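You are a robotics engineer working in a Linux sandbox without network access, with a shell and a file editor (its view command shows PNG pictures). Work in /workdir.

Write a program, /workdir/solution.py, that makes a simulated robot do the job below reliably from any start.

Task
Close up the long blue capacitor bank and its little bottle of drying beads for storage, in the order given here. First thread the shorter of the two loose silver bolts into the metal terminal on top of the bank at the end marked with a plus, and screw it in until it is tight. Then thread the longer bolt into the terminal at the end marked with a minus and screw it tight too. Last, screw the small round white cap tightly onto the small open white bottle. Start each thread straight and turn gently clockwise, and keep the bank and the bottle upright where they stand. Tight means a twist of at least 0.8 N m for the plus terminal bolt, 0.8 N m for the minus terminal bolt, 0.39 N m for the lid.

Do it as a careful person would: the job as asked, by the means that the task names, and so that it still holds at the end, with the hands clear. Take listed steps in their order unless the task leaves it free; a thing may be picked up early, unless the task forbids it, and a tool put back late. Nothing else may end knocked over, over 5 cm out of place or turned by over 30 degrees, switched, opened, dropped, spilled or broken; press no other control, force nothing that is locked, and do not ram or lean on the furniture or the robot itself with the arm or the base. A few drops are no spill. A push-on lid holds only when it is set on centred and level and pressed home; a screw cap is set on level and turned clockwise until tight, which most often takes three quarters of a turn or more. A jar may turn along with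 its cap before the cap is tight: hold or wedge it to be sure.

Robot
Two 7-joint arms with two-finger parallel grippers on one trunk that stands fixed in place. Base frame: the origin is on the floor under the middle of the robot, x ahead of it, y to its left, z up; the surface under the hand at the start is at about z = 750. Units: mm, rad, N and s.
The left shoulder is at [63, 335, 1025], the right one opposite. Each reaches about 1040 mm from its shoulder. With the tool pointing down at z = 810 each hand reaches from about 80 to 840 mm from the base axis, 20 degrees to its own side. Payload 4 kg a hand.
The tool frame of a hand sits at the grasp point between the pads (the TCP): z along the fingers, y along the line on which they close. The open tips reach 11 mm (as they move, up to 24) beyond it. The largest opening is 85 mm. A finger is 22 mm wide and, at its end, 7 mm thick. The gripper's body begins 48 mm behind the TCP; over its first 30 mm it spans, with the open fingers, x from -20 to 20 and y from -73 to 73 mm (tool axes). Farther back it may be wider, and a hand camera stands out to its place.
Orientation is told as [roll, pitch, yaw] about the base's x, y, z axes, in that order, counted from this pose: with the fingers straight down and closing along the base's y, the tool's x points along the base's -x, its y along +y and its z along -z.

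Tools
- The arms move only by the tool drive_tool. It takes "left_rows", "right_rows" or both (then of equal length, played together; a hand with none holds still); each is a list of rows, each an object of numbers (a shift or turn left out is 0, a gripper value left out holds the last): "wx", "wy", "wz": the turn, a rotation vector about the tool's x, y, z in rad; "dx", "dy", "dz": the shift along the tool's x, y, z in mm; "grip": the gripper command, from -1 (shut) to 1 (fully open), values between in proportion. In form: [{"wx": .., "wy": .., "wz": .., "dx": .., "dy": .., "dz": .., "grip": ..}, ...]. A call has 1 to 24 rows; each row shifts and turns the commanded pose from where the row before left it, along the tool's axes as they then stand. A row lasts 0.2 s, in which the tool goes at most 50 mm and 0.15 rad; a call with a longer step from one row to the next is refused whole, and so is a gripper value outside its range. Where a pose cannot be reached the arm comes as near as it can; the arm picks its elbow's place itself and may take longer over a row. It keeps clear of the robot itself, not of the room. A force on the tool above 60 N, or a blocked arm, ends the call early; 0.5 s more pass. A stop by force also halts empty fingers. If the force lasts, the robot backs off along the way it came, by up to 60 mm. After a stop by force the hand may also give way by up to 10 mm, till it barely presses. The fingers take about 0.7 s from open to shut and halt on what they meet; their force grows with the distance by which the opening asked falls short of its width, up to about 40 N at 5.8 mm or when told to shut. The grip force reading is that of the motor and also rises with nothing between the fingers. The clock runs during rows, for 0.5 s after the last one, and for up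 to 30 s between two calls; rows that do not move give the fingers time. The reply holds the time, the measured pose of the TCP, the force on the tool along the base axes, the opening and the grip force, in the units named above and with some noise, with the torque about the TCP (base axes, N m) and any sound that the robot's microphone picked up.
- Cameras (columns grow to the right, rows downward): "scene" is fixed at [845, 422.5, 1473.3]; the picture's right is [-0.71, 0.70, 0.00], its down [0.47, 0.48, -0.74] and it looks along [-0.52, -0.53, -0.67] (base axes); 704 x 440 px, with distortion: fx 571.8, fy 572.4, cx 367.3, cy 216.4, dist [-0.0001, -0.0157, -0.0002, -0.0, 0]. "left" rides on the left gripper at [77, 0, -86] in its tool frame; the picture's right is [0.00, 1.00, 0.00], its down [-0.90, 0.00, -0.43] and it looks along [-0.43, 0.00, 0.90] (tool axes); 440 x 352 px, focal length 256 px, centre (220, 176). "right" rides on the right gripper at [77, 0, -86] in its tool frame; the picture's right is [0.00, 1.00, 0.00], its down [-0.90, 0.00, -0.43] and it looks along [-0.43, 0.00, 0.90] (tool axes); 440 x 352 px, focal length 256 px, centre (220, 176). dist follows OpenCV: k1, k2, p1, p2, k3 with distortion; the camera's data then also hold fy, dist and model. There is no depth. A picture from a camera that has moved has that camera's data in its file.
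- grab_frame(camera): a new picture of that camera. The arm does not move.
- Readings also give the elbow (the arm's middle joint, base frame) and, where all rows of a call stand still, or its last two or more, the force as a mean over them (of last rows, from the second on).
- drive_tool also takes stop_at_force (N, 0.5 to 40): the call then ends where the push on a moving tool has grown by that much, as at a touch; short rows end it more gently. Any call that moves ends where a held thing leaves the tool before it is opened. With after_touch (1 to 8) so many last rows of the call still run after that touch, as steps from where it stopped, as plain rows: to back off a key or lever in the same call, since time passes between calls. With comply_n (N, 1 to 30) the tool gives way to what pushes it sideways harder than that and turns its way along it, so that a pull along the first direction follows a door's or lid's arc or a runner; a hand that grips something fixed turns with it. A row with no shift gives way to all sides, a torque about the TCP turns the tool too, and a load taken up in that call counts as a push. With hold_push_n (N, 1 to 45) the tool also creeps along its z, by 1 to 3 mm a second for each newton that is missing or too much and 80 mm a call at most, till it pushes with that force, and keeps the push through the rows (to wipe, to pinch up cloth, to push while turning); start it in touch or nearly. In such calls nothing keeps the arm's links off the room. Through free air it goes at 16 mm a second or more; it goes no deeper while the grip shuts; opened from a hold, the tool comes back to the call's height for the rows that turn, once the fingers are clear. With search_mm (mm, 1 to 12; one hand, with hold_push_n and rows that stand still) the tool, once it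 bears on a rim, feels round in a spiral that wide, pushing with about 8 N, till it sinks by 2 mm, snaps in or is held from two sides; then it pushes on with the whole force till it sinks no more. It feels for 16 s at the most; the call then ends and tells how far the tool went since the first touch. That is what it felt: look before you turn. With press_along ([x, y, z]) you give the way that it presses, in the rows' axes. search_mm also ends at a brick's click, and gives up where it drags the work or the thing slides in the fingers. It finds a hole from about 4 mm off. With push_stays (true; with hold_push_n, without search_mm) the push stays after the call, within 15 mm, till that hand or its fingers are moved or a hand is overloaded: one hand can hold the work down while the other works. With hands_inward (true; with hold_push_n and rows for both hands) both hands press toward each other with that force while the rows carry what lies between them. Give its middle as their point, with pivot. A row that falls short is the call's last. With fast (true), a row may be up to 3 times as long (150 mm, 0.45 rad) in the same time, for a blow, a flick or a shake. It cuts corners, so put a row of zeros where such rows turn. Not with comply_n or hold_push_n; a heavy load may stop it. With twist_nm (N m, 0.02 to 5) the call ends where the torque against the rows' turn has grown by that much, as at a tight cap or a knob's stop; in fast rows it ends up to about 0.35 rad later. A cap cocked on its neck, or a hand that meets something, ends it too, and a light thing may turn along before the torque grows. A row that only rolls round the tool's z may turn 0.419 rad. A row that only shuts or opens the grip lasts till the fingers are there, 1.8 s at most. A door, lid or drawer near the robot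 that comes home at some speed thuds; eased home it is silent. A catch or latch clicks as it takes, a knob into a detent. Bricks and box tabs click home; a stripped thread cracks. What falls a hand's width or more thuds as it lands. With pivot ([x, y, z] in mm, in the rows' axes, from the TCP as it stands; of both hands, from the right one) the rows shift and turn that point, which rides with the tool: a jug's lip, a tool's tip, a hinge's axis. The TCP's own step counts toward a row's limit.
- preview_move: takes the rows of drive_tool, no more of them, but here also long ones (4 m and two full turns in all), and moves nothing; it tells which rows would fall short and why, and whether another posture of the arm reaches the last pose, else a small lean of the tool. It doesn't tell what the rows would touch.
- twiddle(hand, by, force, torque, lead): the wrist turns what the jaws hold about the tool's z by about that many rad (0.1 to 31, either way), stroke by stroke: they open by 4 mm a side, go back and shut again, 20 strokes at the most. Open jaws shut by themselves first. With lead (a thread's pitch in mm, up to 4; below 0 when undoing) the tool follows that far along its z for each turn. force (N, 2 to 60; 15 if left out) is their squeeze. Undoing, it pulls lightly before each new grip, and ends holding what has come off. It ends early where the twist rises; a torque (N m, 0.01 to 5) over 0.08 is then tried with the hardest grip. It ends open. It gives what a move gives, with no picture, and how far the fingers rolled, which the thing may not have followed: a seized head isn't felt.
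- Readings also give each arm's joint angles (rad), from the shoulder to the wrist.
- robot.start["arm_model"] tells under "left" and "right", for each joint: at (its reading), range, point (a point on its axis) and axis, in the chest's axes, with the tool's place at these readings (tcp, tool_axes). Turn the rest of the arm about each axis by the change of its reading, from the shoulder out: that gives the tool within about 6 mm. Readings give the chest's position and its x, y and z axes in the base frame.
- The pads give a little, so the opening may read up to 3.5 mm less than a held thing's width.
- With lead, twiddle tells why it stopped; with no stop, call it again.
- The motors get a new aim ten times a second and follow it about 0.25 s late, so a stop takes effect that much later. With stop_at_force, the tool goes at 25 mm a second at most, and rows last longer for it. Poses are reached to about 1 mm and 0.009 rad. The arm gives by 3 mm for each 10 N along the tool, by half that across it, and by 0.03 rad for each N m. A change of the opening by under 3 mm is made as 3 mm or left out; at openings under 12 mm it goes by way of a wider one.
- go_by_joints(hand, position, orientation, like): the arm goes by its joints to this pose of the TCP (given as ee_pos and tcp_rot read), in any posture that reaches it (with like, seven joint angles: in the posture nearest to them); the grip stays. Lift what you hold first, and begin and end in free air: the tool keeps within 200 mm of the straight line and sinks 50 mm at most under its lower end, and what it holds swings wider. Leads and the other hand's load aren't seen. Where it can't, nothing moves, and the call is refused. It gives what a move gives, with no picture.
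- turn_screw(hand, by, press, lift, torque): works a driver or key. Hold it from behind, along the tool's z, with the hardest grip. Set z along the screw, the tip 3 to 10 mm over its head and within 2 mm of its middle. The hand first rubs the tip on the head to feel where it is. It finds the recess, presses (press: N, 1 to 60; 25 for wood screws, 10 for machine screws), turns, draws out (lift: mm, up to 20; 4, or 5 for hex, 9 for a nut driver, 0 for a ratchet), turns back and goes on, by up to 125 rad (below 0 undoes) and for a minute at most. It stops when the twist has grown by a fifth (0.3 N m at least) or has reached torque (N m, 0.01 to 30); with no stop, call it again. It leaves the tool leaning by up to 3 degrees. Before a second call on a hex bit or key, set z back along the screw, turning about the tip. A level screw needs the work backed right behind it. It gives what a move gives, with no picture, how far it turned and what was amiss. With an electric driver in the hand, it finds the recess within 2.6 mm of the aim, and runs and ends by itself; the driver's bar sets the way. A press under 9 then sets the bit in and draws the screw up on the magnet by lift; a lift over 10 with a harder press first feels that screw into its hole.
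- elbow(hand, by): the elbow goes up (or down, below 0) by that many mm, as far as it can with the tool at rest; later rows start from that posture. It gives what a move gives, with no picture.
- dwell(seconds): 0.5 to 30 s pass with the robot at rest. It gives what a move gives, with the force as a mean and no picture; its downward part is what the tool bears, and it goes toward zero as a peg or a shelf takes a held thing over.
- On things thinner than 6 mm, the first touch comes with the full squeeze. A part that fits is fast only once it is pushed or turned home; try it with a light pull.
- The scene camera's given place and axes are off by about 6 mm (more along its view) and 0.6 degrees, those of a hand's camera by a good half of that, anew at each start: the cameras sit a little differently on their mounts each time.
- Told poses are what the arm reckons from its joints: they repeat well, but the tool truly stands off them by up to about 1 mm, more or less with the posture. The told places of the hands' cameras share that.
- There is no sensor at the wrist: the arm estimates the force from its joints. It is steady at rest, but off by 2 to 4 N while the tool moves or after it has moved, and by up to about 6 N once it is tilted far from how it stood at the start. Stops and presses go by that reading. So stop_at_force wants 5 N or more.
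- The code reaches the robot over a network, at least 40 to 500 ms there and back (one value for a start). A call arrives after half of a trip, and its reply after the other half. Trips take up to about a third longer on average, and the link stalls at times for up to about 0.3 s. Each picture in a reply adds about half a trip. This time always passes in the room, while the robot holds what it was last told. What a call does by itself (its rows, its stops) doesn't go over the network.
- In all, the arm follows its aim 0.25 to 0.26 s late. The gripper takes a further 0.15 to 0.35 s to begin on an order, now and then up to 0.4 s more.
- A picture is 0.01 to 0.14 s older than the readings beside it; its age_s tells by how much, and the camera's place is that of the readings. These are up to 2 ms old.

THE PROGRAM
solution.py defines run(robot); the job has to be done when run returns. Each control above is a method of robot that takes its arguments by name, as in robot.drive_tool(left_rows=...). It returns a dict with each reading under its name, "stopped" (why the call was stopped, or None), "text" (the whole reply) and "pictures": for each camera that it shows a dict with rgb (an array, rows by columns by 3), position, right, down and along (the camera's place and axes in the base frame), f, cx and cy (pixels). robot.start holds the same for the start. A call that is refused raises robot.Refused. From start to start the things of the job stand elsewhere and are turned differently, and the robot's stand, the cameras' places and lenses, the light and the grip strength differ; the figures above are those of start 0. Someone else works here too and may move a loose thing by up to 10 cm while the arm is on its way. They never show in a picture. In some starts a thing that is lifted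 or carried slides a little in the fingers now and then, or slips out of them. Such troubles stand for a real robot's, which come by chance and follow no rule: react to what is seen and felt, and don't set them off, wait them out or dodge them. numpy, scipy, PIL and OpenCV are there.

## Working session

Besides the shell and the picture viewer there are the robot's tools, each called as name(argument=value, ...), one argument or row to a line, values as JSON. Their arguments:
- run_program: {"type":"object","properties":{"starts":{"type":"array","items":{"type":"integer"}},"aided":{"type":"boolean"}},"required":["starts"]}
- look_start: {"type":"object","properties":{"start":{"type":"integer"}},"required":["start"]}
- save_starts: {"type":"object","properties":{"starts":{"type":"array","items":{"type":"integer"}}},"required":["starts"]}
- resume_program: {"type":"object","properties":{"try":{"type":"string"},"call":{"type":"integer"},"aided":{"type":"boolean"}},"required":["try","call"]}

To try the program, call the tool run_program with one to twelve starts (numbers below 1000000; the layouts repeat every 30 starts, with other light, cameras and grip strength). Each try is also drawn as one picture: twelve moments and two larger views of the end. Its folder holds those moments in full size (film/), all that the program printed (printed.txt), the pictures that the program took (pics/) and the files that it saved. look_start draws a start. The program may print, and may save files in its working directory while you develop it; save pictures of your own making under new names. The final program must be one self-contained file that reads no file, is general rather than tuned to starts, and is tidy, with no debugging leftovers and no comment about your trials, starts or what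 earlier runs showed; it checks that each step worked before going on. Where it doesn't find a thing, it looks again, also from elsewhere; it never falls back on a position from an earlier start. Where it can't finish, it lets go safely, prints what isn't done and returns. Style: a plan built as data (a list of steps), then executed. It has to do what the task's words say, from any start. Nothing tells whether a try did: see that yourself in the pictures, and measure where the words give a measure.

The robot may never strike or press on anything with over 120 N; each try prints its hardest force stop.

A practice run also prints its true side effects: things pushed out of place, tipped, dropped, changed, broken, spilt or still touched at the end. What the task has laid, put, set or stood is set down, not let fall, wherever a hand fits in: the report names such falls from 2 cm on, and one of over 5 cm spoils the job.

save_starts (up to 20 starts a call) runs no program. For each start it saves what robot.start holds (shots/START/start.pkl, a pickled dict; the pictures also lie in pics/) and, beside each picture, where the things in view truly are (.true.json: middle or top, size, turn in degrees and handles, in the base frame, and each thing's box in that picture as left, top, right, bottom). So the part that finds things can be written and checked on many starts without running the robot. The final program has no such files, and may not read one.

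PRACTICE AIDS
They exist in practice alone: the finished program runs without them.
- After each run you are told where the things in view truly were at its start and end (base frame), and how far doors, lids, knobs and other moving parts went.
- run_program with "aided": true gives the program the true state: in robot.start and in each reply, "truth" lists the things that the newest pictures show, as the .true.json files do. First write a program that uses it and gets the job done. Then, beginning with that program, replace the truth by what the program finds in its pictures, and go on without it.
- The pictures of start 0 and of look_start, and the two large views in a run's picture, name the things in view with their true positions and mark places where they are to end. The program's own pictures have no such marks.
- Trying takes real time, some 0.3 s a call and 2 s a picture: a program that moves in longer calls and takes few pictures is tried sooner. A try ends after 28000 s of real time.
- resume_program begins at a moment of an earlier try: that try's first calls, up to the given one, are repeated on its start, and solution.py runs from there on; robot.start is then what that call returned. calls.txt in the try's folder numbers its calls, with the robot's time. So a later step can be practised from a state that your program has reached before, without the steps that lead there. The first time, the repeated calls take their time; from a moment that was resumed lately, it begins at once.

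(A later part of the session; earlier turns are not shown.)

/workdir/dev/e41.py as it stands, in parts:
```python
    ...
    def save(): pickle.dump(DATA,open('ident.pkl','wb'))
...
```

View /workdir/runs/104_start411/film.png

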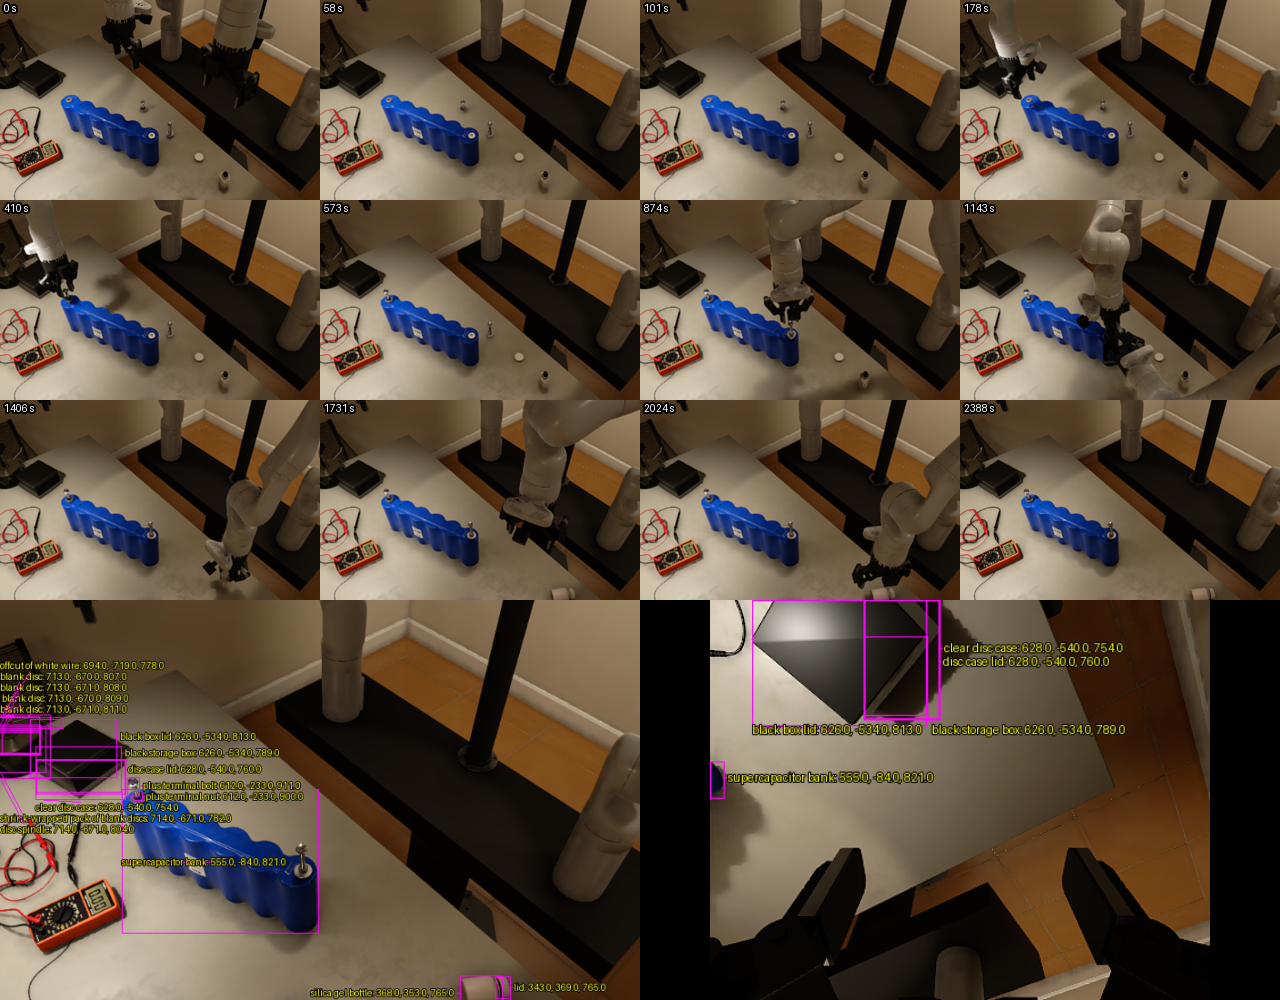

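View /workdir/runs/104_start403/film.png

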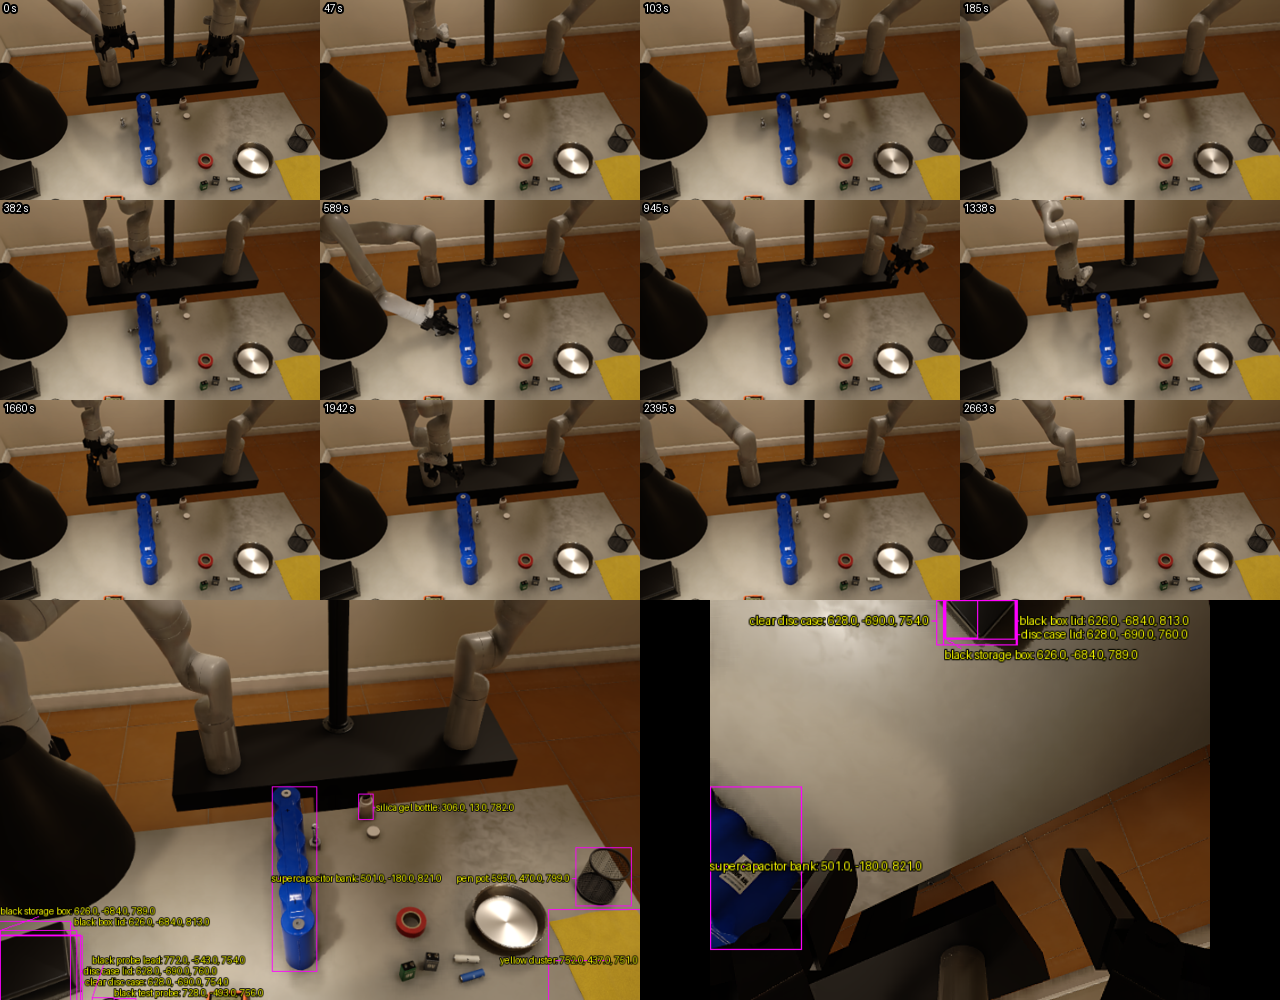

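```bash
cd /workdir/dev; grep -v '#D' p_job.py | sed -n '/def pick_cap/,$p'
```

```text
    def pick_cap(self):
        """Note how the bottle stands, and take the cap with the arm that reaches both best."""
        if "cap" in self.mounted:
            return
        if not self.bottle_at(self.places["bottle"]):
            raise Setback("the bottle is not where it was")
        ways = [(reach.merit * self.over_bottle(arm).merit, reach) for arm in self.arms
                for reach in [self.reach(arm, "cap", 0, CAP_HEIGHT - 2, QUARTER, 48)]]
        merit, reach = max(ways, key=by_score)
        if not merit:
            raise Setback("neither arm reaches both the cap and the bottle")
        self.pick("cap", lambda view, *near: sight(view, "cap", *near, CAP_RADIUS), 2 * CAP_RADIUS, CAP_HEIGHT, reach)

    def over_bottle(self, arm):
        return self.reach(arm, "bottle", CAPPED_Z - MOUTH_Z, CAP_HEIGHT - 2, QUARTER, 45)

    def set_cap(self):
        """Set the cap level on the neck; the height at which it touches tells whether it sits over the rim or on it."""
        if "cap" in self.mounted:
            return
        arm, mouth = self.carrier(), self.places["bottle"]
        axes = self.over_bottle(arm).axes
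        self.travel(arm, mouth + (CAP_HEIGHT + 62) * UP - axes @ arm.load.centre, axes, within=1.5)
        view = arm.view()
        self.places["bottle"] = mouth = sight(view, "bottle", mouth, 10, *MOUTH_AXES)
        hand, held = arm.position, arm.axes @ arm.load.centre
        cap = sight(view, "cap", hand + held, 10, CAP_RADIUS) - hand
        if apart(cap, held) > 1.2:
            arm.move(mouth + 6 * axes[:, 1] + (CAP_HEIGHT + 12) * UP - held, axes, within=1.0, stop_at_force=15)
            arm.touch_down(24)
            held[2] = MOUTH_Z + CAP_HEIGHT - arm.position[2]
            arm.rise(3)
            cap = sight(view, "cap", hand + held, 10, CAP_RADIUS) - hand
        else:
            arm.move(mouth + (CAP_HEIGHT + 12) * UP - cap, axes, within=1.0, stop_at_force=15)
        for offset in [0 * UP, *ring(1.0), *ring(2.0), *ring(3.2)]:
            arm.move(mouth + offset + (CAP_HEIGHT + 3) * UP - cap, axes, step=5, within=0.5)
            arm.touch_down(22)
            if arm.position[2] + cap[2] < CAPPED_Z + 2.8:
                arm.let_go()
                self.mounted["cap"] = "bottle"
                arm.rise(25)
                return
            arm.rise(3)
        raise Setback("the cap does not go over the neck")

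    def bottle_askew(self, angle):
        """How far the bottle's long axis is turned from a holding hand's bearing."""
        return wrap(2 * (self.bottle_lie - angle)) / 2

    def hold_bottle(self):
        """Hold the bottle from the side, best so that its oval body wedges against the cap's turn, and come down round the cap."""
        def liking(angle):
            return 0.2 + 0.8 * ramp(abs(self.bottle_askew(angle - 0.44)), 1.05, 0.7)

        cap = at_height(self.places["bottle"], CAPPED_Z)
        stance = self.take_stance(at_height(cap, MOUTH_Z - 5), ["bottle", "cap"], [(BOTTLE_HOLD, CAP_TURNINGS)], liking)
        holder, turner, hold = stance.holder, stance.turner, stance.hold
        holder.move(*side_pose(cap, stance.angle, hold, 45, 12), within=1.0, stop_at_force=15)
        sight(holder.view(), "cap", cap, 8, CAP_RADIUS)
        holder.move(*side_pose(cap, stance.angle, hold), step=12, within=0.6, stop_at_force=10)
        holder.take("bottle", sum(BOTTLE_AXES), 10)
        axes = self.bring_turner(46)
        turner.move(cap + (FINGERTIP + 30) * UP, axes, within=1.0)
        cap = sight(turner.view(), "cap", cap, 14, CAP_RADIUS)
        self.places["bottle"] = at_height(cap, MOUTH_Z)
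        turner.move(cap + (FINGERTIP - CAP_HEIGHT + 2.5) * UP, axes, step=10, within=0.5, stop_at_force=10)

    def screw_cap(self):
        """Turn the cap in strokes until it resists, then in small steps until it is tight."""
        stance, mouth = self.stance[0], self.places["bottle"]
        holder, turner, axes, idle = stance.holder, stance.turner, stance.turner.axes, 0.0

        def gauge():
            return (2 * turner.twist(mouth) - holder.twist(mouth)) / 3 - idle

        def regrip():
            turner.grip(44)
            turner.move(at_height(mouth, turner.position[2]), axes, within=0.7)
            turner.take("cap", 2 * CAP_RADIUS)

        idle = np.mean(self.turn_stepwise({turner: mouth}, gauge, 6))
        for _ in range(round(6 * np.pi / stance.turning.stroke)):
            regrip()
            stopped = turner.drive(turner.rows_about(mouth, stance.turning.stroke, step=0.1) + [{}], hold_push_n=6, twist_nm=0.3)
            if stopped or gauge() > 0.3:
                regrip()
                if peak(self.turn_stepwise({turner: mouth}, gauge, 14, 1.45 * CAP_TWIST)) > 1.15 * CAP_TWIST:
                    break
        else:
            raise Setback("the cap does not get tight")
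        self.square_bottle()
        self.leave_stance()

    def square_bottle(self):
        """Turn the bottle back by its cap if it went round in the holding hand, whose opening tells by how much."""
        stance, (long, short) = self.stance[0], BOTTLE_AXES
        before = self.bottle_askew(stance.angle)
        askew = np.arcsin(np.sqrt(ramp(((stance.holder.opening + 0.7) / 2) ** 2, short ** 2, long ** 2)))
        turned = (np.copysign(askew * (askew > 0.25), before) - before + 2.4) % np.pi - 2.4
        stance.holder.grip(stance.hold.opening)
        if abs(turned) > 0.25:
            stance.turner.drive(stance.turner.rows_about(self.places["bottle"], turned, step=0.05) + [{}])

    def back_off(self):
        """After a setback: put back what is carried, let go, and bring both hands clear."""
        for arm in self.arms:
            if arm.still_holds():
                with contextlib.suppress(Setback):
                    self.put_back(arm)
            if arm.load:
                self.lost[arm.load.name] = arm.position
            arm.let_go()
        if self.stance:
            with contextlib.suppress(Setback):
                self.leave_stance()
        for arm in sorted(self.arms, key=lambda arm: arm.position[2], reverse=True):
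            with contextlib.suppress(Setback):
                self.park(arm)


Step = collections.namedtuple("Step", "stage words action things", defaults=[()])

PLAN = [
    Step("search", "look over the table", Job.survey),
    Step("search", "find the cap", Job.find_cap),
    Step("left camera", "calibrate the left camera", Job.calibrate, ("left",)),
    Step("right camera", "calibrate the right camera", Job.calibrate, ("right",)),
    Step("search", "find the bank", Job.find_bank),
    Step("signs", "read the signs on the bank", Job.read_signs),
    Step("search", "find the bottle", Job.find_bottle),
    Step("search", "find the long bolt", Job.find_bolt, ("long bolt",)),
    Step("search", "find the short bolt", Job.find_bolt, ("short bolt",)),
    Step("search", "note what else is on the table", Job.find_clutter),
    Step("search", "stand the short bolt up if it lies", Job.stand_bolt, ("short bolt",)),
    Step("search", "stand the long bolt up if it lies", Job.stand_bolt, ("long bolt",)),
    Step("plus", "pick up the short bolt", Job.pick_bolt, ("short bolt", "plus")),
    Step("plus", "thread the short bolt into the plus terminal", Job.start_bolt, ("short bolt", "plus")),
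    Step("plus", "screw the short bolt in", Job.run_down, ("short bolt", "plus")),
    Step("plus", "tighten the short bolt", Job.tighten_bolt, ("short bolt", "plus")),
    Step("minus", "pick up the long bolt", Job.pick_bolt, ("long bolt", "minus")),
    Step("minus", "thread the long bolt into the minus terminal", Job.start_bolt, ("long bolt", "minus")),
    Step("minus", "screw the long bolt in", Job.run_down, ("long bolt", "minus")),
    Step("minus", "tighten the long bolt", Job.tighten_bolt, ("long bolt", "minus")),
    Step("cap", "pick up the cap", Job.pick_cap),
    Step("cap", "set the cap on the bottle", Job.set_cap),
    Step("cap", "take hold of the bottle", Job.hold_bottle),
    Step("cap", "screw the cap tight", Job.screw_cap),
]


def run(robot):
    """Work through the plan; a setback calls for a new search and for the steps of its own stage again."""
    job, done, setbacks = Job(robot), set(), collections.Counter()
    while len(done) < len(PLAN):
        step = next(step for step in PLAN if step not in done)
        try:
            step.action(job, *step.things)
            done.add(step)
        except Setback as trouble:
            print(f"Could not {step.words}: {trouble}.")
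            job.back_off()
            setbacks[step] += 1
            if setbacks[step] == TRIES or isinstance(trouble, Hopeless):
                left = [other.words for other in PLAN[PLAN.index(step):] if other not in done]
                print(f"Not done: {'; '.join(left)}.")
                return
            done -= {other for other in PLAN if other.stage in ("search", step.stage)}
    print("Both bolts and the cap are screwed on.")
```

```bash
cd /workdir; awk '$2>1190 && $2<1480' runs/104_start411/calls.txt | awk '{printf "%s:%s:%s ", $1,$2,substr($4,1,2)}' | fold -w 200; echo; ls runs/104_start411/pics | grep png | tr '\n' ' ' | cut -c1-3000; ls runs/104_start411/film; cd dev; grep -v '#D' p_job.py | sed -n '/def take_stance/,/def tighten_bolt/p'; grep -n "BOTTLE_HOLD\b\|CAP_TURNINGS\|BOTTLE_AXES =\|CAP_RADIUS\b.*=\|FINGERTIP =" p_head.py p_plan.py | head; grep -v '#D' p_arm.py | sed -n '/def grip(self/,/def swing_to/p'
```

```text
511:1190.7:dr 512:1192.2:dr 513:1193.8:dr 514:1195.3:dr 515:1196.9:dr 516:1198.5:dr 517:1200.0:dr 518:1201.6:dr 519:1203.1:dr 520:1204.7:dr 521:1206.2:dr 522:1207.8:dr 523:1209.4:dr 524:1210.9:dr 525:
1212.5:dr 526:1214.0:dr 527:1215.6:dr 528:1217.2:dr 529:1218.8:dr 530:1220.8:dr 531:1222.3:dr 532:1224.1:dr 533:1225.8:dr 534:1227.4:dr 535:1229.0:dr 536:1230.5:dr 537:1232.1:dr 538:1233.6:dr 539:1235
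.2:dr 540:1236.8:dr 541:1238.3:dr 542:1240.0:dr 543:1241.5:dr 544:1243.1:dr 545:1244.9:dr 546:1246.4:dr 547:1248.2:dr 548:1249.7:dr 549:1251.4:dr 550:1252.9:dr 551:1254.5:dr 552:1256.0:dr 553:1257.6:d
r 554:1259.2:dr 555:1260.7:dr 556:1262.3:dr 557:1263.8:dr 558:1265.4:dr 559:1267.0:dr 560:1268.7:dr 561:1270.3:dr 562:1271.9:dr 563:1273.9:dr 564:1275.4:dr 565:1277.0:dr 566:1278.5:dr 567:1280.2:dr 56
8:1281.7:dr 569:1283.3:dr 570:1284.8:dr 571:1286.4:dr 572:1288.0:dr 573:1289.5:dr 574:1291.1:dr 575:1292.6:dr 576:1294.2:dr 577:1295.1:dr 578:1296.7:dr 579:1300.9:dr 580:1301.8:dr 581:1303.0:dr 582:13
04.1:dr 583:1305.7:dr 584:1315.7:go 585:1319.2:dr 586:1321.4:dr 587:1321.5:gr 588:1326.8:dr 589:1326.9:gr 590:1328.8:dr 591:1334.0:dr 592:1335.0:dr 593:1335.0:gr 594:1336.0:dr 595:1336.1:gr 596:1337.9
:dr 597:1339.9:dr 598:1341.2:dr 599:1342.4:dr 600:1344.8:dr 601:1344.8:gr 602:1347.8:dr 603:1351.8:dr 604:1352.8:dr 605:1354.0:dr 606:1354.9:dr 607:1355.9:dr 608:1356.8:dr 609:1358.8:dr 610:1359.7:dr 
611:1360.7:dr 612:1361.6:dr 613:1363.4:dr 614:1364.3:dr 615:1365.3:dr 616:1367.0:dr 617:1367.9:dr 618:1368.9:dr 619:1369.8:dr 620:1371.6:dr 621:1372.6:dr 622:1373.5:dr 623:1374.5:dr 624:1375.5:dr 625:
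1377.3:dr 626:1378.3:dr 627:1379.2:dr 628:1380.2:dr 629:1381.2:dr 630:1382.1:dr 631:1384.0:dr 632:1384.9:dr 633:1386.0:dr 634:1386.9:dr 635:1387.9:dr 636:1388.9:dr 637:1390.7:dr 638:1391.6:dr 639:1392
.6:dr 640:1393.5:dr 641:1395.4:dr 642:1396.4:dr 643:1397.3:dr 644:1399.1:dr 645:1400.1:dr 646:1401.0:dr 647:1402.0:dr 648:1403.0:dr 649:1403.9:dr 650:1405.6:dr 651:1406.5:dr 652:1407.5:dr 653:1409.3:d
r 654:1410.2:dr 655:1411.2:dr 656:1413.0:dr 657:1413.9:dr 658:1414.9:dr 659:1415.8:dr 660:1417.8:dr 661:1418.7:dr 662:1419.7:dr 663:1420.7:dr 664:1422.5:dr 665:1423.4:dr 666:1424.4:dr 667:1425.3:dr 66
8:1427.0:dr 669:1427.9:dr 670:1428.9:dr 671:1429.8:dr 672:1430.8:dr 673:1431.8:dr 674:1433.4:dr 675:1434.4:dr 676:1435.3:dr 677:1437.7:dr 678:1439.2:dr 679:1440.6:dr 680:1446.0:dr 681:1447.0:dr 682:14
48.5:dr 683:1457.2:go 684:1459.2:dr 685:1462.3:dr 686:1464.0:dr 687:1465.0:dr 688:1465.1:gr 689:1467.8:dr 690:1469.5:dr 691:1470.7:dr 692:1473.6:dr 693:1475.3:dr 694:1476.7:dr 695:1476.7:gr 696:1479.3
:dr 
000_left.png 000_right.png 000_scene.png 006_left.png 009_left.png 011_left.png 014_left.png 016_left.png 021_right.png 024_right.png 026_right.png 029_right.png 031_right.png 036_left.png 039_left.png 041_left.png 044_left.png 046_left.png 051_right.png 054_right.png 056_right.png 059_right.png 061_right.png 066_left.png 069_left.png 071_left.png 074_left.png 076_left.png 078_left.png 083_right.png 086_right.png 088_right.png 091_right.png 093_right.png 095_right.png 1001_left.png 1003_left.png 1005_left.png 1007_left.png 1009_left.png 100_left.png 1013_right.png 1015_right.png 1017_right.png 1019_right.png 1021_right.png 1025_left.png 1027_left.png 1031_right.png 1033_right.png 1038_left.png 103_left.png 1040_left.png 1043_left.png 1045_left.png 1049_left.png 1051_left.png 1053_left.png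 1055_left.png 1057_left.png 1061_right.png 1063_right.png 1065_right.png 1067_right.png 1069_right.png 1073_left.png 1075_left.png 1079_left.png 107_right.png 1081_left.png 1085_left.png 1087_left.png 1091_left.png 1093_left.png 1097_left.png 1099_left.png 1101_left.png 1103_left.png 1105_left.png 1109_right.png 110_right.png 1111_right.png 1113_right.png 1115_right.png 1117_right.png 1121_left.png 1123_left.png 1127_right.png 1129_right.png 1133_left.png 1136_left.png 1139_left.png 1141_left.png 115_left.png 117_left.png 120_left.png 122_left.png 127_right.png 131_right.png 134_right.png 138_right.png 141_right.png 145_right.png 152_right.png 156_right.png 235_right.png 244_left.png 394_left.png 397_left.png 401_left.png 404_left.png 410_left.png 413_left.png 486_left.png 495_left.png 638_left.png 640_left.png 645_left.png 647_left.png 653_left.png 741_right.png 748_left.png 825_left.png 827_left.png 829_left.png 831_left.png 833_left.png 838_right.png 840_right.png 842_right.png 844_right.png 847_right.png 851_left.png 853_left.png 857_right.png 859_right.png 863_left.png 865_left.png 867_left.png 869_left.png 873_left.png 875_left.png 878_left.png 880_left.png 882_left.png 886_right.png 888_right.png 890_right.png 892_right.png 894_right.png 898_left.png 900_left.png 903_left.png 905_left.png 907_left.png 909_left.png 912_left.png 915_left.png 919_left.png 921_left.png 923_left.png 925_left.png 927_left.png 931_right.png 933_right.png 935_right.png 937_right.png 939_right.png 943_left.png 945_left.png 952_right.png 954_right.png 959_left.png 961_left.png 965_left.png 967_left.png 969_left.png 971_left.png 973_left.png 977_right.png 979_right.png 981_right.png 983_right.png 985_right.png 989_left.png 991_left.png 995_left.png 997_left.png 
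00_0s.png
01_58s.png
02_101s.png
03_178s.png
04_410s.png
05_573s.png
06_874s.png
07_1143s.png
08_1406s.png
09_1731s.png
10_2024s.png
11_2388s.png
    def take_stance(self, point, without, ways, liking=np.ones_like):
        """Choose how both hands work at point, and swing the holding one in, a little short of it."""
        for ignored in (without, without + ["clutter"]):
            posts = self.posts(ignored) + TRUNK
            found = [stance for hold, turnings in ways for stance in stances(self.arms, posts, point, hold, turnings, liking)]
            while found:
                stance = max(found, key=by_score)
                holder, hold = stance.holder, stance.hold
                self.park(stance.turner)
                self.park(holder)
                holder.grip(hold.opening)
                if holder.swing_to(*side_pose(point, stance.angle, hold, BACK_OFF, SWING_HEIGHT - hold.low), stance.joints):
                    self.stance = stance, point
                    holder.move(*side_pose(point, stance.angle, hold, BACK_OFF, 70))
                    holder.move(*side_pose(point, stance.angle, hold, BACK_OFF, 12), stop_at_force=15)
                    return stance
                found = [other for other in found if abs(other.joints - stance.joints).max() > 0.3]
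        raise Setback("the arms find no way to work there together")

    def bring_turner(self, opening):
        """Bring the upper hand in past the holding one, to above the work; gives its axes."""
        stance, point = self.stance
        above, axes = tips_at(at_height(point, stance.hold.passing - FINGERTIP), stance.angle + stance.turning.first, stance.turning.dip)
        stance.turner.grip(opening)
        stance.turner.move(stance.gateway, axes)
        stance.turner.move(above, axes)
        return axes

    def leave_stance(self):
        (stance, point), self.stance = self.stance, None
        holder, turner = stance.holder, stance.turner
        for arm in (turner, holder):
            arm.let_go()
        with contextlib.suppress(Setback):
            if apart(turner.position, point) < 100:
                turner.move(at_height(turner.position, stance.hold.passing))
                turner.move(stance.gateway)
            self.park(turner)
        holder.grip(stance.hold.opening)
        holder.move(side_pose(point, holder.angle, stance.hold, BACK_OFF, 12)[0])
        holder.move(at_height(holder.position, SWING_HEIGHT))
        holder.swing_upright(*holder.berth)

    def turn_stepwise(self, centres, gauge, steps, enough=np.inf):
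        """Turn hands clockwise about their centres in small steps; gives what gauge reads after each."""
        twists = []
        while len(twists) < steps and peak(twists + [0]) < enough:
            if self.link.drive({arm: arm.rows_about(centre, 0.04, step=0.021) + [{}] * 3 for arm, centre in centres.items()}):
                raise Setback("a hand was stopped while it tightened")
            twists.append(gauge())
        return twists

    def tighten_bolt(self, bolt, terminal):
p_head.py:23:CAP_HEIGHT, CAP_RADIUS = 12.0, 15.3
p_head.py:24:MOUTH_Z, MOUTH_AXES, BOTTLE_AXES = TABLE + 64.0, (10.5, 7.0), (20.5, 14.0)
p_plan.py:35:BOTTLE_HOLD = Hold(dip=np.radians(10), past=10.0, low=TABLE + 27, swing=0.0, opening=51.0, passing=TABLE + 230)
p_plan.py:38:CAP_TURNINGS = [Turning(first, stroke, QUARTER, favour * (1 - 0.1 * abs(first - stroke / 2)))
    def grip(self, opening):
        self.drive([grip_row(opening), {}, {}])
        return self.opening

    def take(self, what, width, tolerance=2.5):
        if abs(self.grip(0) - width) > tolerance:
            raise Setback(f"the {self.name} hand missed the {what}")

    def let_go(self):
        held, self.load = self.load, None
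        if held or self.read("grasp_force") > 5 or self.opening < 5:
            self.grip(self.opening + 14)

    def swing_to(self, position, axes, joints):
```

```bash
cd /workdir; awk '$2>1476 && $2<1620' runs/104_start411/calls.txt | awk '{printf "%s:%s:%s ", $1,$2,substr($4,1,2)}' | fold -w 200; echo; awk '$4=="grab_frame" && $2>1000 && $2<1640 {printf "%s:%s ", $1,$2}' runs/104_start411/calls.txt; python3 -c "
from PIL import Image, ImageDraw
n=['640_left','647_left','653_left','741_right','748_left','825_left','827_left','829_left','831_left']
m=Image.new('RGB',(1320,1056))
for i,k in enumerate(n):
    im=Image.open(f'runs/104_start411/pics/{k}.png').convert('RGB'); ImageDraw.Draw(im).text((4,4),k,fill='yellow'); m.paste(im,(i%3*440,i//3*352))
m.save('dev/m411.png')"; cat runs/104_start411/pics/741_right.json | head -c 600; cat runs/104_start411/pics/748_left.json | head -c 600
```

```text
694:1476.7:dr 695:1476.7:gr 696:1479.3:dr 697:1480.2:dr 698:1481.2:dr 699:1482.2:dr 700:1483.7:dr 701:1485.3:dr 702:1486.8:dr 703:1488.4:dr 704:1490.0:dr 705:1491.5:dr 706:1492.7:dr 707:1493.8:dr 708:
1494.8:dr 709:1495.7:dr 710:1497.3:dr 711:1501.7:dr 712:1504.0:dr 713:1507.2:dr 714:1508.2:dr 715:1510.1:dr 716:1513.6:dr 717:1515.3:dr 718:1517.6:dr 719:1519.4:dr 720:1520.9:dr 721:1522.5:dr 722:1524
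.1:dr 723:1525.6:dr 724:1527.2:dr 725:1528.7:dr 726:1530.3:dr 727:1531.9:dr 728:1533.4:dr 729:1535.0:dr 730:1536.6:dr 731:1538.2:dr 732:1539.7:dr 733:1541.3:dr 734:1542.8:dr 735:1544.6:dr 736:1546.4:d
r 737:1549.4:dr 738:1550.9:dr 739:1553.3:dr 740:1555.0:dr 741:1556.6:dr 742:1558.2:dr 743:1559.7:dr 744:1561.3:dr 745:1562.8:dr 746:1564.4:dr 747:1565.9:dr 748:1567.5:dr 749:1569.1:dr 750:1570.7:dr 75
1:1572.2:dr 752:1573.8:dr 753:1575.3:dr 754:1576.9:dr 755:1577.8:dr 756:1579.5:dr 757:1581.3:dr 758:1582.8:dr 759:1584.6:dr 760:1586.2:dr 761:1587.7:dr 762:1590.6:dr 763:1591.5:dr 764:1593.1:dr 765:15
94.2:dr 766:1596.4:dr 767:1605.5:go 768:1607.9:dr 769:1610.1:dr 770:1610.1:gr 771:1613.3:dr 772:1613.4:gr 773:1616.6:dr 774:1616.6:gr 775:1618.4:dr 776:1618.5:gr 
439:1051.4 447:1085.1 587:1321.5 589:1326.9 593:1335.0 595:1336.1 601:1344.8 688:1465.1 695:1476.7 770:1610.1 772:1613.4 774:1616.6 776:1618.5 778:1621.7 783:1631.1 785:1634.3 787:1637.6 789:1639.5 {"position": [369.0, 159.1, 894.1], "right": [0.995, -0.0994, -0.0009], "down": [-0.0579, -0.5717, -0.8184], "along": [0.0808, 0.8144, -0.5747], "f": 256.3, "cx": 220.0, "cy": 176.0, "age_s": 0.035}{"position": [354.8, 360.0, 960.6], "right": [0.9488, 0.3156, 0.0065], "down": [0.282, -0.857, 0.4312], "along": [0.1416, -0.4074, -0.9023], "f": 256.3, "cx": 220.0, "cy": 176.0, "age_s": 0.019}
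```

View /workdir/dev/m411.png

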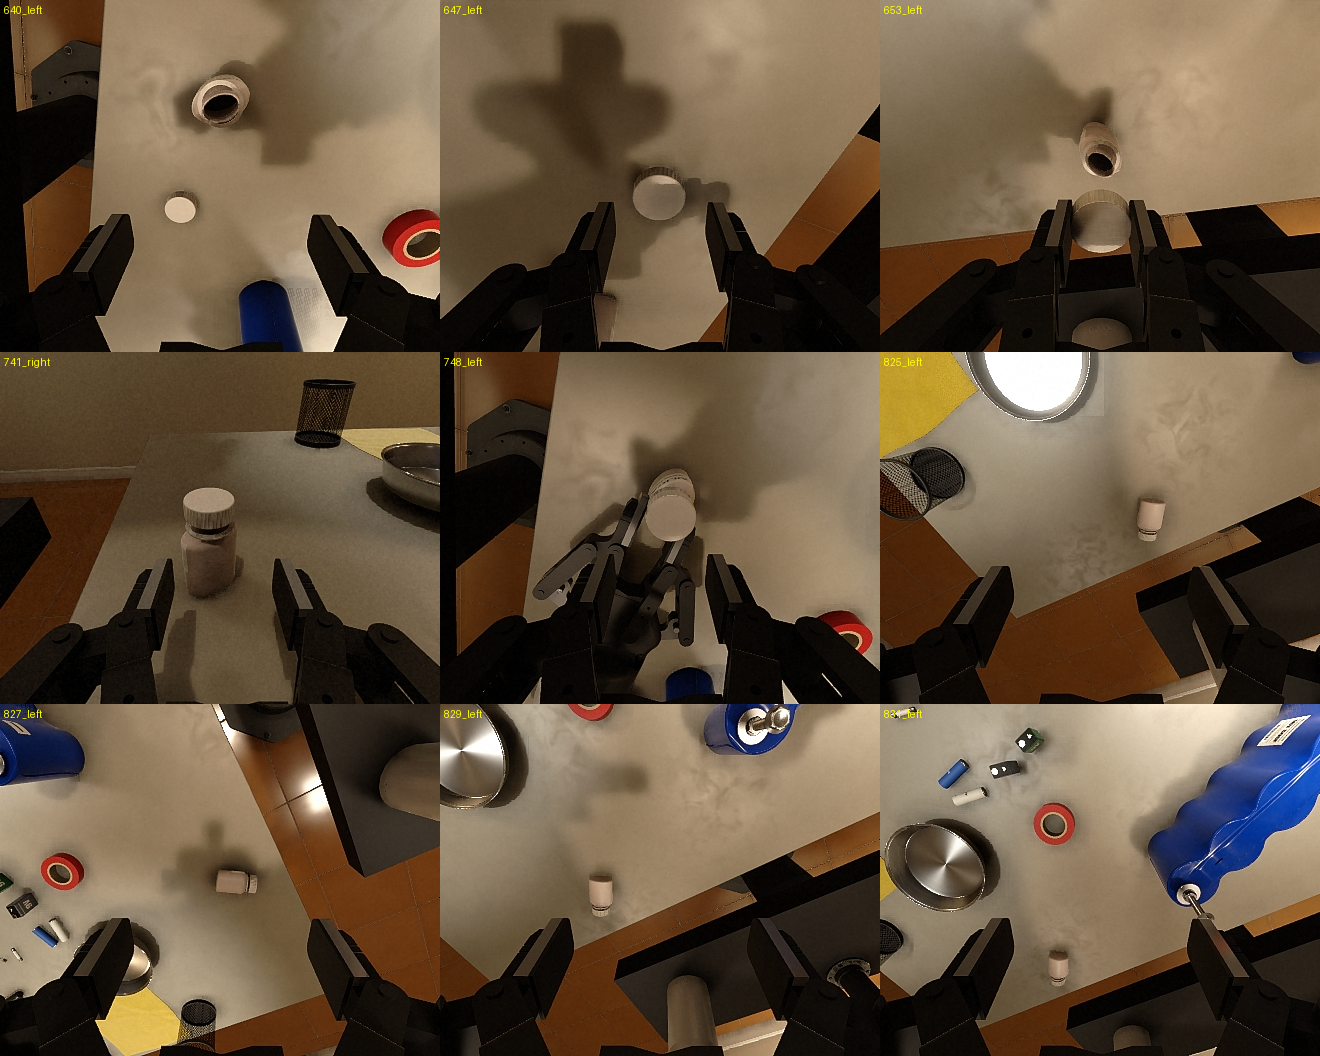

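```bash
cd /workdir/dev; cat mk.sh; head -40 e84.py; grep -ln "hold_bottle" e*.py | tail -3; sed -n '/def set_cap/,/def back_off/p' p_job.py | grep '#D'; sed -n '/^def run/,$p' p_job.py | grep '#D'; grep -v '#D' p_table.py | sed -n '/^class Table/,$p'; sed -n 20,42p p_plan.py; grep -v '#D' p_plan.py | sed -n '/^def side_pose/,/^def tips_at/p'; grep -v '#D' p_arm.py | sed -n '/def feel_down/,/def grip(self/p'
```

```text
#!/bin/bash
cd /workdir/dev; cat p_head.py p_see.py p_fit.py p_find.py p_arm.py p_plan.py p_table.py p_job.py d_truth.py "$@" > ../solution.py


def run(robot):
    job=Job(robot); hook(job,robot)
    h,t=sorted(job.arms,key=lambda a:abs(a.axes[2,2]))
    hold=WASHER_HOLDS[0][0]
    C={t:at_height(t.position+FINGERTIP*t.axes[:,2],SEAT_Z),h:at_height(h.position+h.axes@[-PAD_HALF_WIDTH,0,FINGERTIP]-hold.past*heading(h.angle),SEAT_Z)}
    A={a:a.angle for a in C}
    def yaw():
        y=yaws(job,t); return int((y[0]-y[2])%360)
    def both(o): job.link.drive({a:[grip_row(o),{},{}] for a in C})
    def to(off): job.link.drive({a:a.rows_about(C[a],wrap(a.angle-A[a])+off,step=0.04)+[{}] for a in C})
    print('start',yaw())
    for i in range(2): to(0.44); both(0); to(0); both(40)
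    to(0.22); print('loose',yaw())
    for passive,active in ((t,h),(h,t)):
        passive.grip(0); job.link.call('dwell',seconds=1); z0=passive.twist(C[passive]); active.grip(0)
        for sign,n in ((1,4),(-1,8),(1,8),(-1,8),(1,4)):
            P=[];Q=[]
            for i in range(n):
                active.drive(active.rows_about(C[active],sign*0.025,step=0.021)); P.append(int(100*(passive.twist(C[passive])-z0))); Q.append(int(100*active.twist(C[active])))
            print('top' if passive is t else 'side',sign,P,Q,yaw())
        active.grip(40); job.link.call('dwell',seconds=1); print('zero',round(z0,2),round(passive.twist(C[passive]),2)); passive.grip(40)
            st(arm, f"  rim: cap slid {(arm.axes @ arm.load.centre - held)[2]:.1f}")  #D
            st(arm, f"  cap top {arm.position[2] + cap[2]:.1f} off {(arm.position + cap - mouth)[:2].round(1)}")  #D
                tr(self, arm.name, "lid", "bottle")  #D
        st(holder, f"  side grip, askew {np.degrees(self.bottle_askew(stance.angle)):.0f}")  #D
        tr(self, turner.name, "lid", "bottle")  #D
            st(turner, f"  cap tw {gauge():.2f} {holder.opening} {yaws(self, turner)[3:]}")  #D
        say("  bottle turned", np.degrees(turned), yaws(self, stance.turner)[3:])  #D
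    hook(job, robot)  #D
        say("STEP", job.link.readings["t"], step.words)  #D
            say("SETBACK", trouble)  #D
class Table:
    """What is known of the things on the table, and how the arms get about among them and look at them."""

    def __init__(self, robot):
        self.link = Link(robot)
        self.arms = Arm(self.link, "left"), Arm(self.link, "right")
        self.places, self.mounted, self.homes, self.lost, self.lying = {}, {}, {}, {}, {}
        self.clutter, self.pictures, self.first_bare, self.surveys, self.bottle_lie = [], [], None, 0, 0.0

    def other(self, arm):
        return self.arms[arm is self.arms[0]]

    def posts(self, without=()):
        """What stands on the table, as upright posts and walls: start, end, radius, top."""
        sizes = {name: (WASHER_RADIUS, length - WASHER_UP) for name, length in BOLT_LENGTH.items()}
        sizes.update(cap=(CAP_RADIUS, 0.0), bottle=(BOTTLE_AXES[0], 10.0))
        places = {**self.places, **{name: self.places[base] + WASHER_UP * UP for name, base in self.mounted.items()}}
        posts = [(places[name], places[name], radius, places[name][2] + rise)
                 for name, (radius, rise) in sizes.items() if name in places and name not in without]
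        if "plus" in places:
            unseen = max(BOLT_LENGTH.get(name, 0.0) for name in ["bank", *self.lost])
            posts.append((places["plus"], places["minus"], BANK_RADIUS, TERMINAL_Z + unseen))
        return posts + ([] if "clutter" in without else [(point, point, 8.0, TABLE + 110) for point in self.clutter])

    def floor(self, start, end):
        """The lowest TCP height at which an empty upright hand passes from start to end."""
        path = np.linspace(start, end, 20)
        tops = [top for a, b, radius, top in self.posts() if beside(path, a, b).min() < radius + 110]
        return max(tops + [TABLE + 70 if "plus" in self.places else TERMINAL_Z]) + FINGERTIP + 12

    def travel(self, arm, position, axes, **options):
        """Up, across and down."""
        height = self.floor(arm.position, position) + arm.hanging
        if arm.position[2] < height - 3:
            arm.move(at_height(arm.position, height))
        if position[2] < height - 3:
            arm.move(at_height(position, height), axes)
        arm.move(position, axes, **options)

    def park(self, arm):
        if apart(arm.position, arm.berth[0]) > 20:
            with contextlib.suppress(OutOfReach):
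                self.travel(arm, *arm.berth)
            arm.swing_upright(*arm.berth)

    def views(self):
        return [View(picture, arm.camera_error) for arm, picture in self.pictures]

    def look(self, arm):
        """A new view past wide open fingers, kept for the search for things."""
        if arm.opening < WIDEST - 5:
            arm.grip(WIDEST)
        view = arm.view()
        self.pictures.append((arm, view.picture))
        return view

    def look_closely(self, point, slant, arm=None, low=False):
        """Two views of point from either side. Near the bank they run along its wall; low ones are taken from beside it."""
        arm = arm or min(self.arms, key=lambda arm: apart(arm.shoulder, point))
        self.park(self.other(arm))
        away, views = off_line(point, self.places["plus"], self.places["minus"]), []
        angle = bearing(away) if BANK_RADIUS < np.linalg.norm(away) < 160 else arm.facing(point) + 0.5 * np.sin(self.surveys - 1)
        beside_wall = at_height(point + max(0, BANK_RADIUS + 100 - np.linalg.norm(away)) * heading(angle), TABLE + 130)
        for side in (-1, 1):
            axes = pointing(angle + side * QUARTER)
            for above in [beside_wall] * low + [at_height(point, self.floor(point, point) + 25)]:
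                place = above + (slant * (above[2] - CAMERA[2] - point[2]) - CAMERA[0]) * axes[:, 0]
                place += min(0, FARTHEST_LOOK - apart(place, arm.shoulder)) * heading(arm.facing(place))
                if arm.ease(place, axes) and clearance(hand_balls(place, axes, WIDEST), self.posts() + TRUNK) > 15:
                    break
            with contextlib.suppress(OutOfReach):
                self.travel(arm, place, axes)
            views.append(self.look(arm))
        return views

    def survey(self):
        """Take pictures from high above; each further survey takes them from other places."""
        self.pictures = []
        if not self.surveys:
            for arm in self.arms:
                self.pictures.append((arm, self.link.robot.start["pictures"][arm.name]))
                arm.swing_upright(*arm.berth)
        shift = min(self.surveys, 1) * heading(2.4 * self.surveys)
        self.surveys += 1
        for arm, outlooks in zip(self.arms, OUTLOOKS):
            self.park(self.other(arm))
            for x, y, degrees in outlooks:
                with contextlib.suppress(OutOfReach):
                    self.travel(arm, [x, y, SWING_HEIGHT + 10] + 40 * shift, pointing(np.radians(degrees) + 0.5 * shift[1]))
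                self.look(arm)

    def find_cap(self):
        """Find the cap on the table or, once it has been handled, on the bottle."""
        views = self.views()
        score, place = max(candidates(views, "cap") + [(0.0, None)], key=by_score)
        if score > 0.35:
            self.places["cap"] = place
            self.mounted.pop("cap", None)
            self.lost.pop("cap", None)
        elif "cap" not in self.places and "cap" not in self.mounted:
            if "bottle" not in self.places or support(views, "capped bottle", at_height(self.places["bottle"], CAPPED_Z)) < 0.25:
                raise Setback("the cap is not to be seen")
            self.mounted["cap"] = "bottle"

    def calibrate(self, hand):
        """Find how a hand's camera sits on its mount by looking at the cap from six sides."""
        arm = self.arms[hand == "right"]
        self.park(self.other(arm))
        cap, views, centres = self.places["cap"], [], []
        for side, back, aside, rise in [(1, 60, 0, 120), (1, 10, -60, 0), (1, 10, 60, 0), (-1, 10, -60, 0), (-1, 10, 60, 0), (-1, 60, 0, 120)]:
            axes = pointing(arm.facing(cap) + side * QUARTER)
            self.travel(arm, at_height(cap - axes @ [back, aside, 0], self.floor(cap, cap) + rise), axes)
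            views.append(self.look(arm))
            centres.append(sight(views[-1], "cap", cap, 25, CAP_RADIUS))
        error, cap, misfit = mount_error(views, centres)
        if misfit > 1.0:
            raise Setback("the sightings of the cap disagree")
        arm.camera_error, self.places["cap"] = error, cap

    def find_bank(self):
        """Find both terminals; once their signs are known, each keeps the name of the nearer old place."""
        views, known = self.views(), [self.places[end] for end in ("plus", "minus") if end in self.places]
        found = candidates(views, "terminal") + (candidates(views, "washer") if known else [])
        pairs = [(one * two, a, b) for one, a in found for two, b in found
                 if min(one, two) > 0.15 and abs(apart(a, b) - TERMINAL_SPAN) < 8
                 and (not known or apart(a, known[0]) < apart(b, known[0]))]
        if pairs:
            ends = max(pairs, key=by_score)[1:]
            if not known or max(map(apart, ends, known)) > 4:
                self.places["plus"], self.places["minus"] = (at_height(end, TERMINAL_Z) for end in ends)
        elif not any(score > 0.3 and apart(place, end) < 4 for score, place in found for end in known):
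            raise Setback("the bank's terminals are not to be seen")

    def read_signs(self):
        ends = [self.places["plus"], self.places["minus"]]
        bars = [cross_bar(self.look_closely(end, 0.55), end, other) for end, other in (ends, ends[::-1])]
        if max(bars) < 0.35 or min(bars) > 0.5 * max(bars):
            raise Setback("the signs on the bank cannot be told apart")
        self.places["plus"], self.places["minus"] = ends if bars[0] > bars[1] else ends[::-1]

    def find_bottle(self):
        """Try the likeliest spots, and the bottle's last known place."""
        views, capped = self.views(), "cap" in self.mounted
        found = [bottle_match(views, place, capped) for place in spots(views, "capped bottle" if capped else "bottle")]
        likely = [place for score, place, _ in sorted(found, key=by_score, reverse=True)[:3] if score > 0.1]
        if not any(map(self.bottle_at, likely + [place for name, place in self.places.items() if name == "bottle"])):
            raise Setback("the bottle is not to be seen")

    def bottle_at(self, place):
        """Look from close by whether the bottle is at place; if so, note where and how it stands."""
        score, mouth, lie = bottle_match(self.look_closely(place, STEEP), place, "cap" in self.mounted)
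        if score > 0.35:
            self.places["bottle"], self.bottle_lie = mouth, lie
        return score > 0.35

    def look_where_lost(self, name):
        """Take pictures on both sides of where a thing left the fingers."""
        if name in self.lost:
            across = np.cross(UP, unit(self.places["plus"] - self.places["minus"]))
            for side in (-70, 70):
                self.look_closely(at_height(self.lost[name], TABLE) + side * across, SLANT)

    def bolt_spots(self, views, bolt):
        """Whether it would stand there, and the points to try for a bolt: upright on the table and, once work has begun, otherwise."""
        def ranked(points, z, search):
            found = [bolt_match(views, at_height(point, z), BOLT_LENGTH[bolt], search=search)[:2] for point in points]
            return distinct([match for match in found if match[0] > 0.11], 12)

        yield True, ranked(spots(views, "bolt"), TABLE, 8)
        if self.homes:
            yield False, fresh_spots(self.first_bare, views, self.lost.get(bolt, self.homes[bolt]))
            yield True, ranked(np.linspace(self.places["plus"], self.places["minus"], 8), BANK_TOP, 25)

    def vacant(self, foot):
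        """Whether a loose bolt may be at foot: not where something else is known to be."""
        if any(apart(foot, start) < 25 for start, end, _, _ in self.posts(["clutter"]) if start is end):
            return False
        from_wall = beside(foot, self.places["plus"], self.places["minus"]) - BANK_RADIUS
        if from_wall < 40:
            return from_wall > -3 or foot[2] > TABLE
        return not self.homes or self.first_bare[table_cells(foot, 15)].mean() > 0.4

    def find_bolt(self, bolt):
        """Find a bolt by its outline."""
        if bolt in self.mounted:
            return
        self.places.pop(bolt, None)
        self.look_where_lost(bolt)
        for upright, feet in self.bolt_spots(self.views(), bolt):
            if any(self.bolt_at(bolt, foot, upright) for foot in list(filter(self.vacant, feet))[:4]):
                return
        raise Setback(f"the {bolt} is not to be seen")

    def bolt_at(self, bolt, foot, upright):
        """Look from close by whether this bolt, not the one of the other length, is at foot; if so, note where and how."""
        views = self.look_closely(foot, SLANT) if upright else self.look_closely(foot, STEEP, low=True)
        washers, qualities = zip(*(fit_outline(view, foot + (BOLT_LENGTH[bolt] - WASHER_UP) * UP, 25, WASHER_RADIUS) for view in views))
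        if not upright and min(qualities) > 0.5 and apart(*washers) < 3 and self.vacant(washers[0]):
            return self.note_bolt(bolt, at_height(washers[0], TABLE), -UP)
        matches = {name: bolt_match(views, foot, length, upright, 8 if upright else 45) for name, length in BOLT_LENGTH.items()}
        score, foot, axis = matches.pop(bolt)
        least = max(0.22 if upright and foot[2] < BANK_TOP else 0.25, matches.popitem()[1][0] + 0.08 * upright)
        if score < least or score < 0.35 and not self.vacant(foot):
            return False
        if upright and np.mean([fit_outline(view, foot + WASHER_UP * UP, 3, WASHER_RADIUS)[1] for view in views]) < 0.3:
            return False
        return self.note_bolt(bolt, foot, axis)

    def note_bolt(self, bolt, foot, axis):
        self.places[bolt], self.lying[bolt] = foot + WASHER_UP * UP, axis
        self.lost.pop(bolt, None)
        if axis[2] > 0.5:
            del self.lying[bolt]
        return True

    def find_clutter(self):
        """Note where other things stand and, the first time, where the bolts do and where the table is bare but for them."""
        if not self.homes:
            self.homes = {bolt: self.places[bolt] for bolt in BOLT_LENGTH}
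            self.first_bare = np.any([bare_table(self.views())[1], *(table_cells(home, 50) for home in self.homes.values())], 0)
        points = other_things(self.views(), self.places.get("cap", self.places["bottle"]))
        for start, end, radius, _ in self.posts(["clutter"]):
            points = points[beside(points, start, end) > radius + 42]
        self.clutter = list(points)


Reach = collections.namedtuple("Reach", "merit arm offset axes depth")
Move = collections.namedtuple("Move", "merit arm start goal upright opening joints way_in path way_out")
Lean = collections.namedtuple("Lean", "dip stroke favour")
Hold = collections.namedtuple("Hold", "dip past low swing opening passing")
Turning = collections.namedtuple("Turning", "first stroke dip favour")
Stance = collections.namedtuple("Stance", "merit holder turner hold angle joints turning gateway")

HAND_COLUMN = np.array([(0, 0, 0, 40), (0, 0, 100, 105), (0, 0, 200, 70), (0, 0, WRIST_BACK, 60)])
LEANS = [Lean(QUARTER, np.pi, 1.0)] + [Lean(QUARTER - lean, 2 * np.pi / 3, 0.9 - 0.5 * lean) for lean in (0.15, 0.3, 0.45, 0.6)]
GRIP_DEPTHS = [(24.0, 1.0), (16.0, 0.5), (8.0, 0.2)]
SLIDES = [((0.0, -0.6), 1.0), ((0.0, 0.6), 1.0), ((0.0, 0.0), 0.8), ((-0.6, -0.6), 0.7), ((0.6, 0.6), 0.7)]
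WASHER_HOLDS = [(Hold(dip=np.radians(10), past=6.0, low=BANK_TOP + 1, swing=swing, opening=40.0, passing=TABLE + 200), liking)
                for swing, liking in [(0.46, 1.0), (0.37, 0.2), (0.25, 0.04)]]
BOTTLE_HOLD = Hold(dip=np.radians(10), past=10.0, low=TABLE + 27, swing=0.0, opening=51.0, passing=TABLE + 230)
WASHER_WAYS = [(hold, [Turning(first, hold.swing, dip, favour * liking) for first in (QUARTER, -QUARTER)
                       for dip, favour in [(QUARTER, 1.0), (QUARTER - 0.1, 0.5)]]) for hold, liking in WASHER_HOLDS]
CAP_TURNINGS = [Turning(first, stroke, QUARTER, favour * (1 - 0.1 * abs(first - stroke / 2)))
                for stroke, favour in [(QUARTER, 1.0), (QUARTER / 2, 0.6)]
                for first in np.linspace(stroke - 2.2, 2.2, 9)]


def side_pose(point, angle, hold, back=0.0, lift=0.0):
    """Pose of a nearly level hand whose lowest pad corner lies a little past the axis at point."""
    axes = pointing(angle, hold.dip)
    corner = at_height(point, hold.low + lift) + (hold.past - back) * heading(angle)
    return corner - axes @ [-PAD_HALF_WIDTH, 0, FINGERTIP], axes


def tips_at(point, angle, dip=QUARTER):
    def feel_down(self, most, force=5.0):
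        """Go down until the fingertips, or what they hold, meet something; tells whether they did."""
        self.check_load()
        count = min(int(most), 24)
        touched = self.drive([row(-most / count * UP @ self.axes)] * count, stop_at_force=force)
        self.check_load()
        return touched

    def touch_down(self, most):
        if not self.feel_down(most):
            raise Setback(f"the {self.name} hand met nothing on its way down")

    def rise(self, height):
        count = int(height / 10) + 1
        self.drive([row(height / count * UP @ self.axes)] * count + [{}])

    def grip(self, opening):
```

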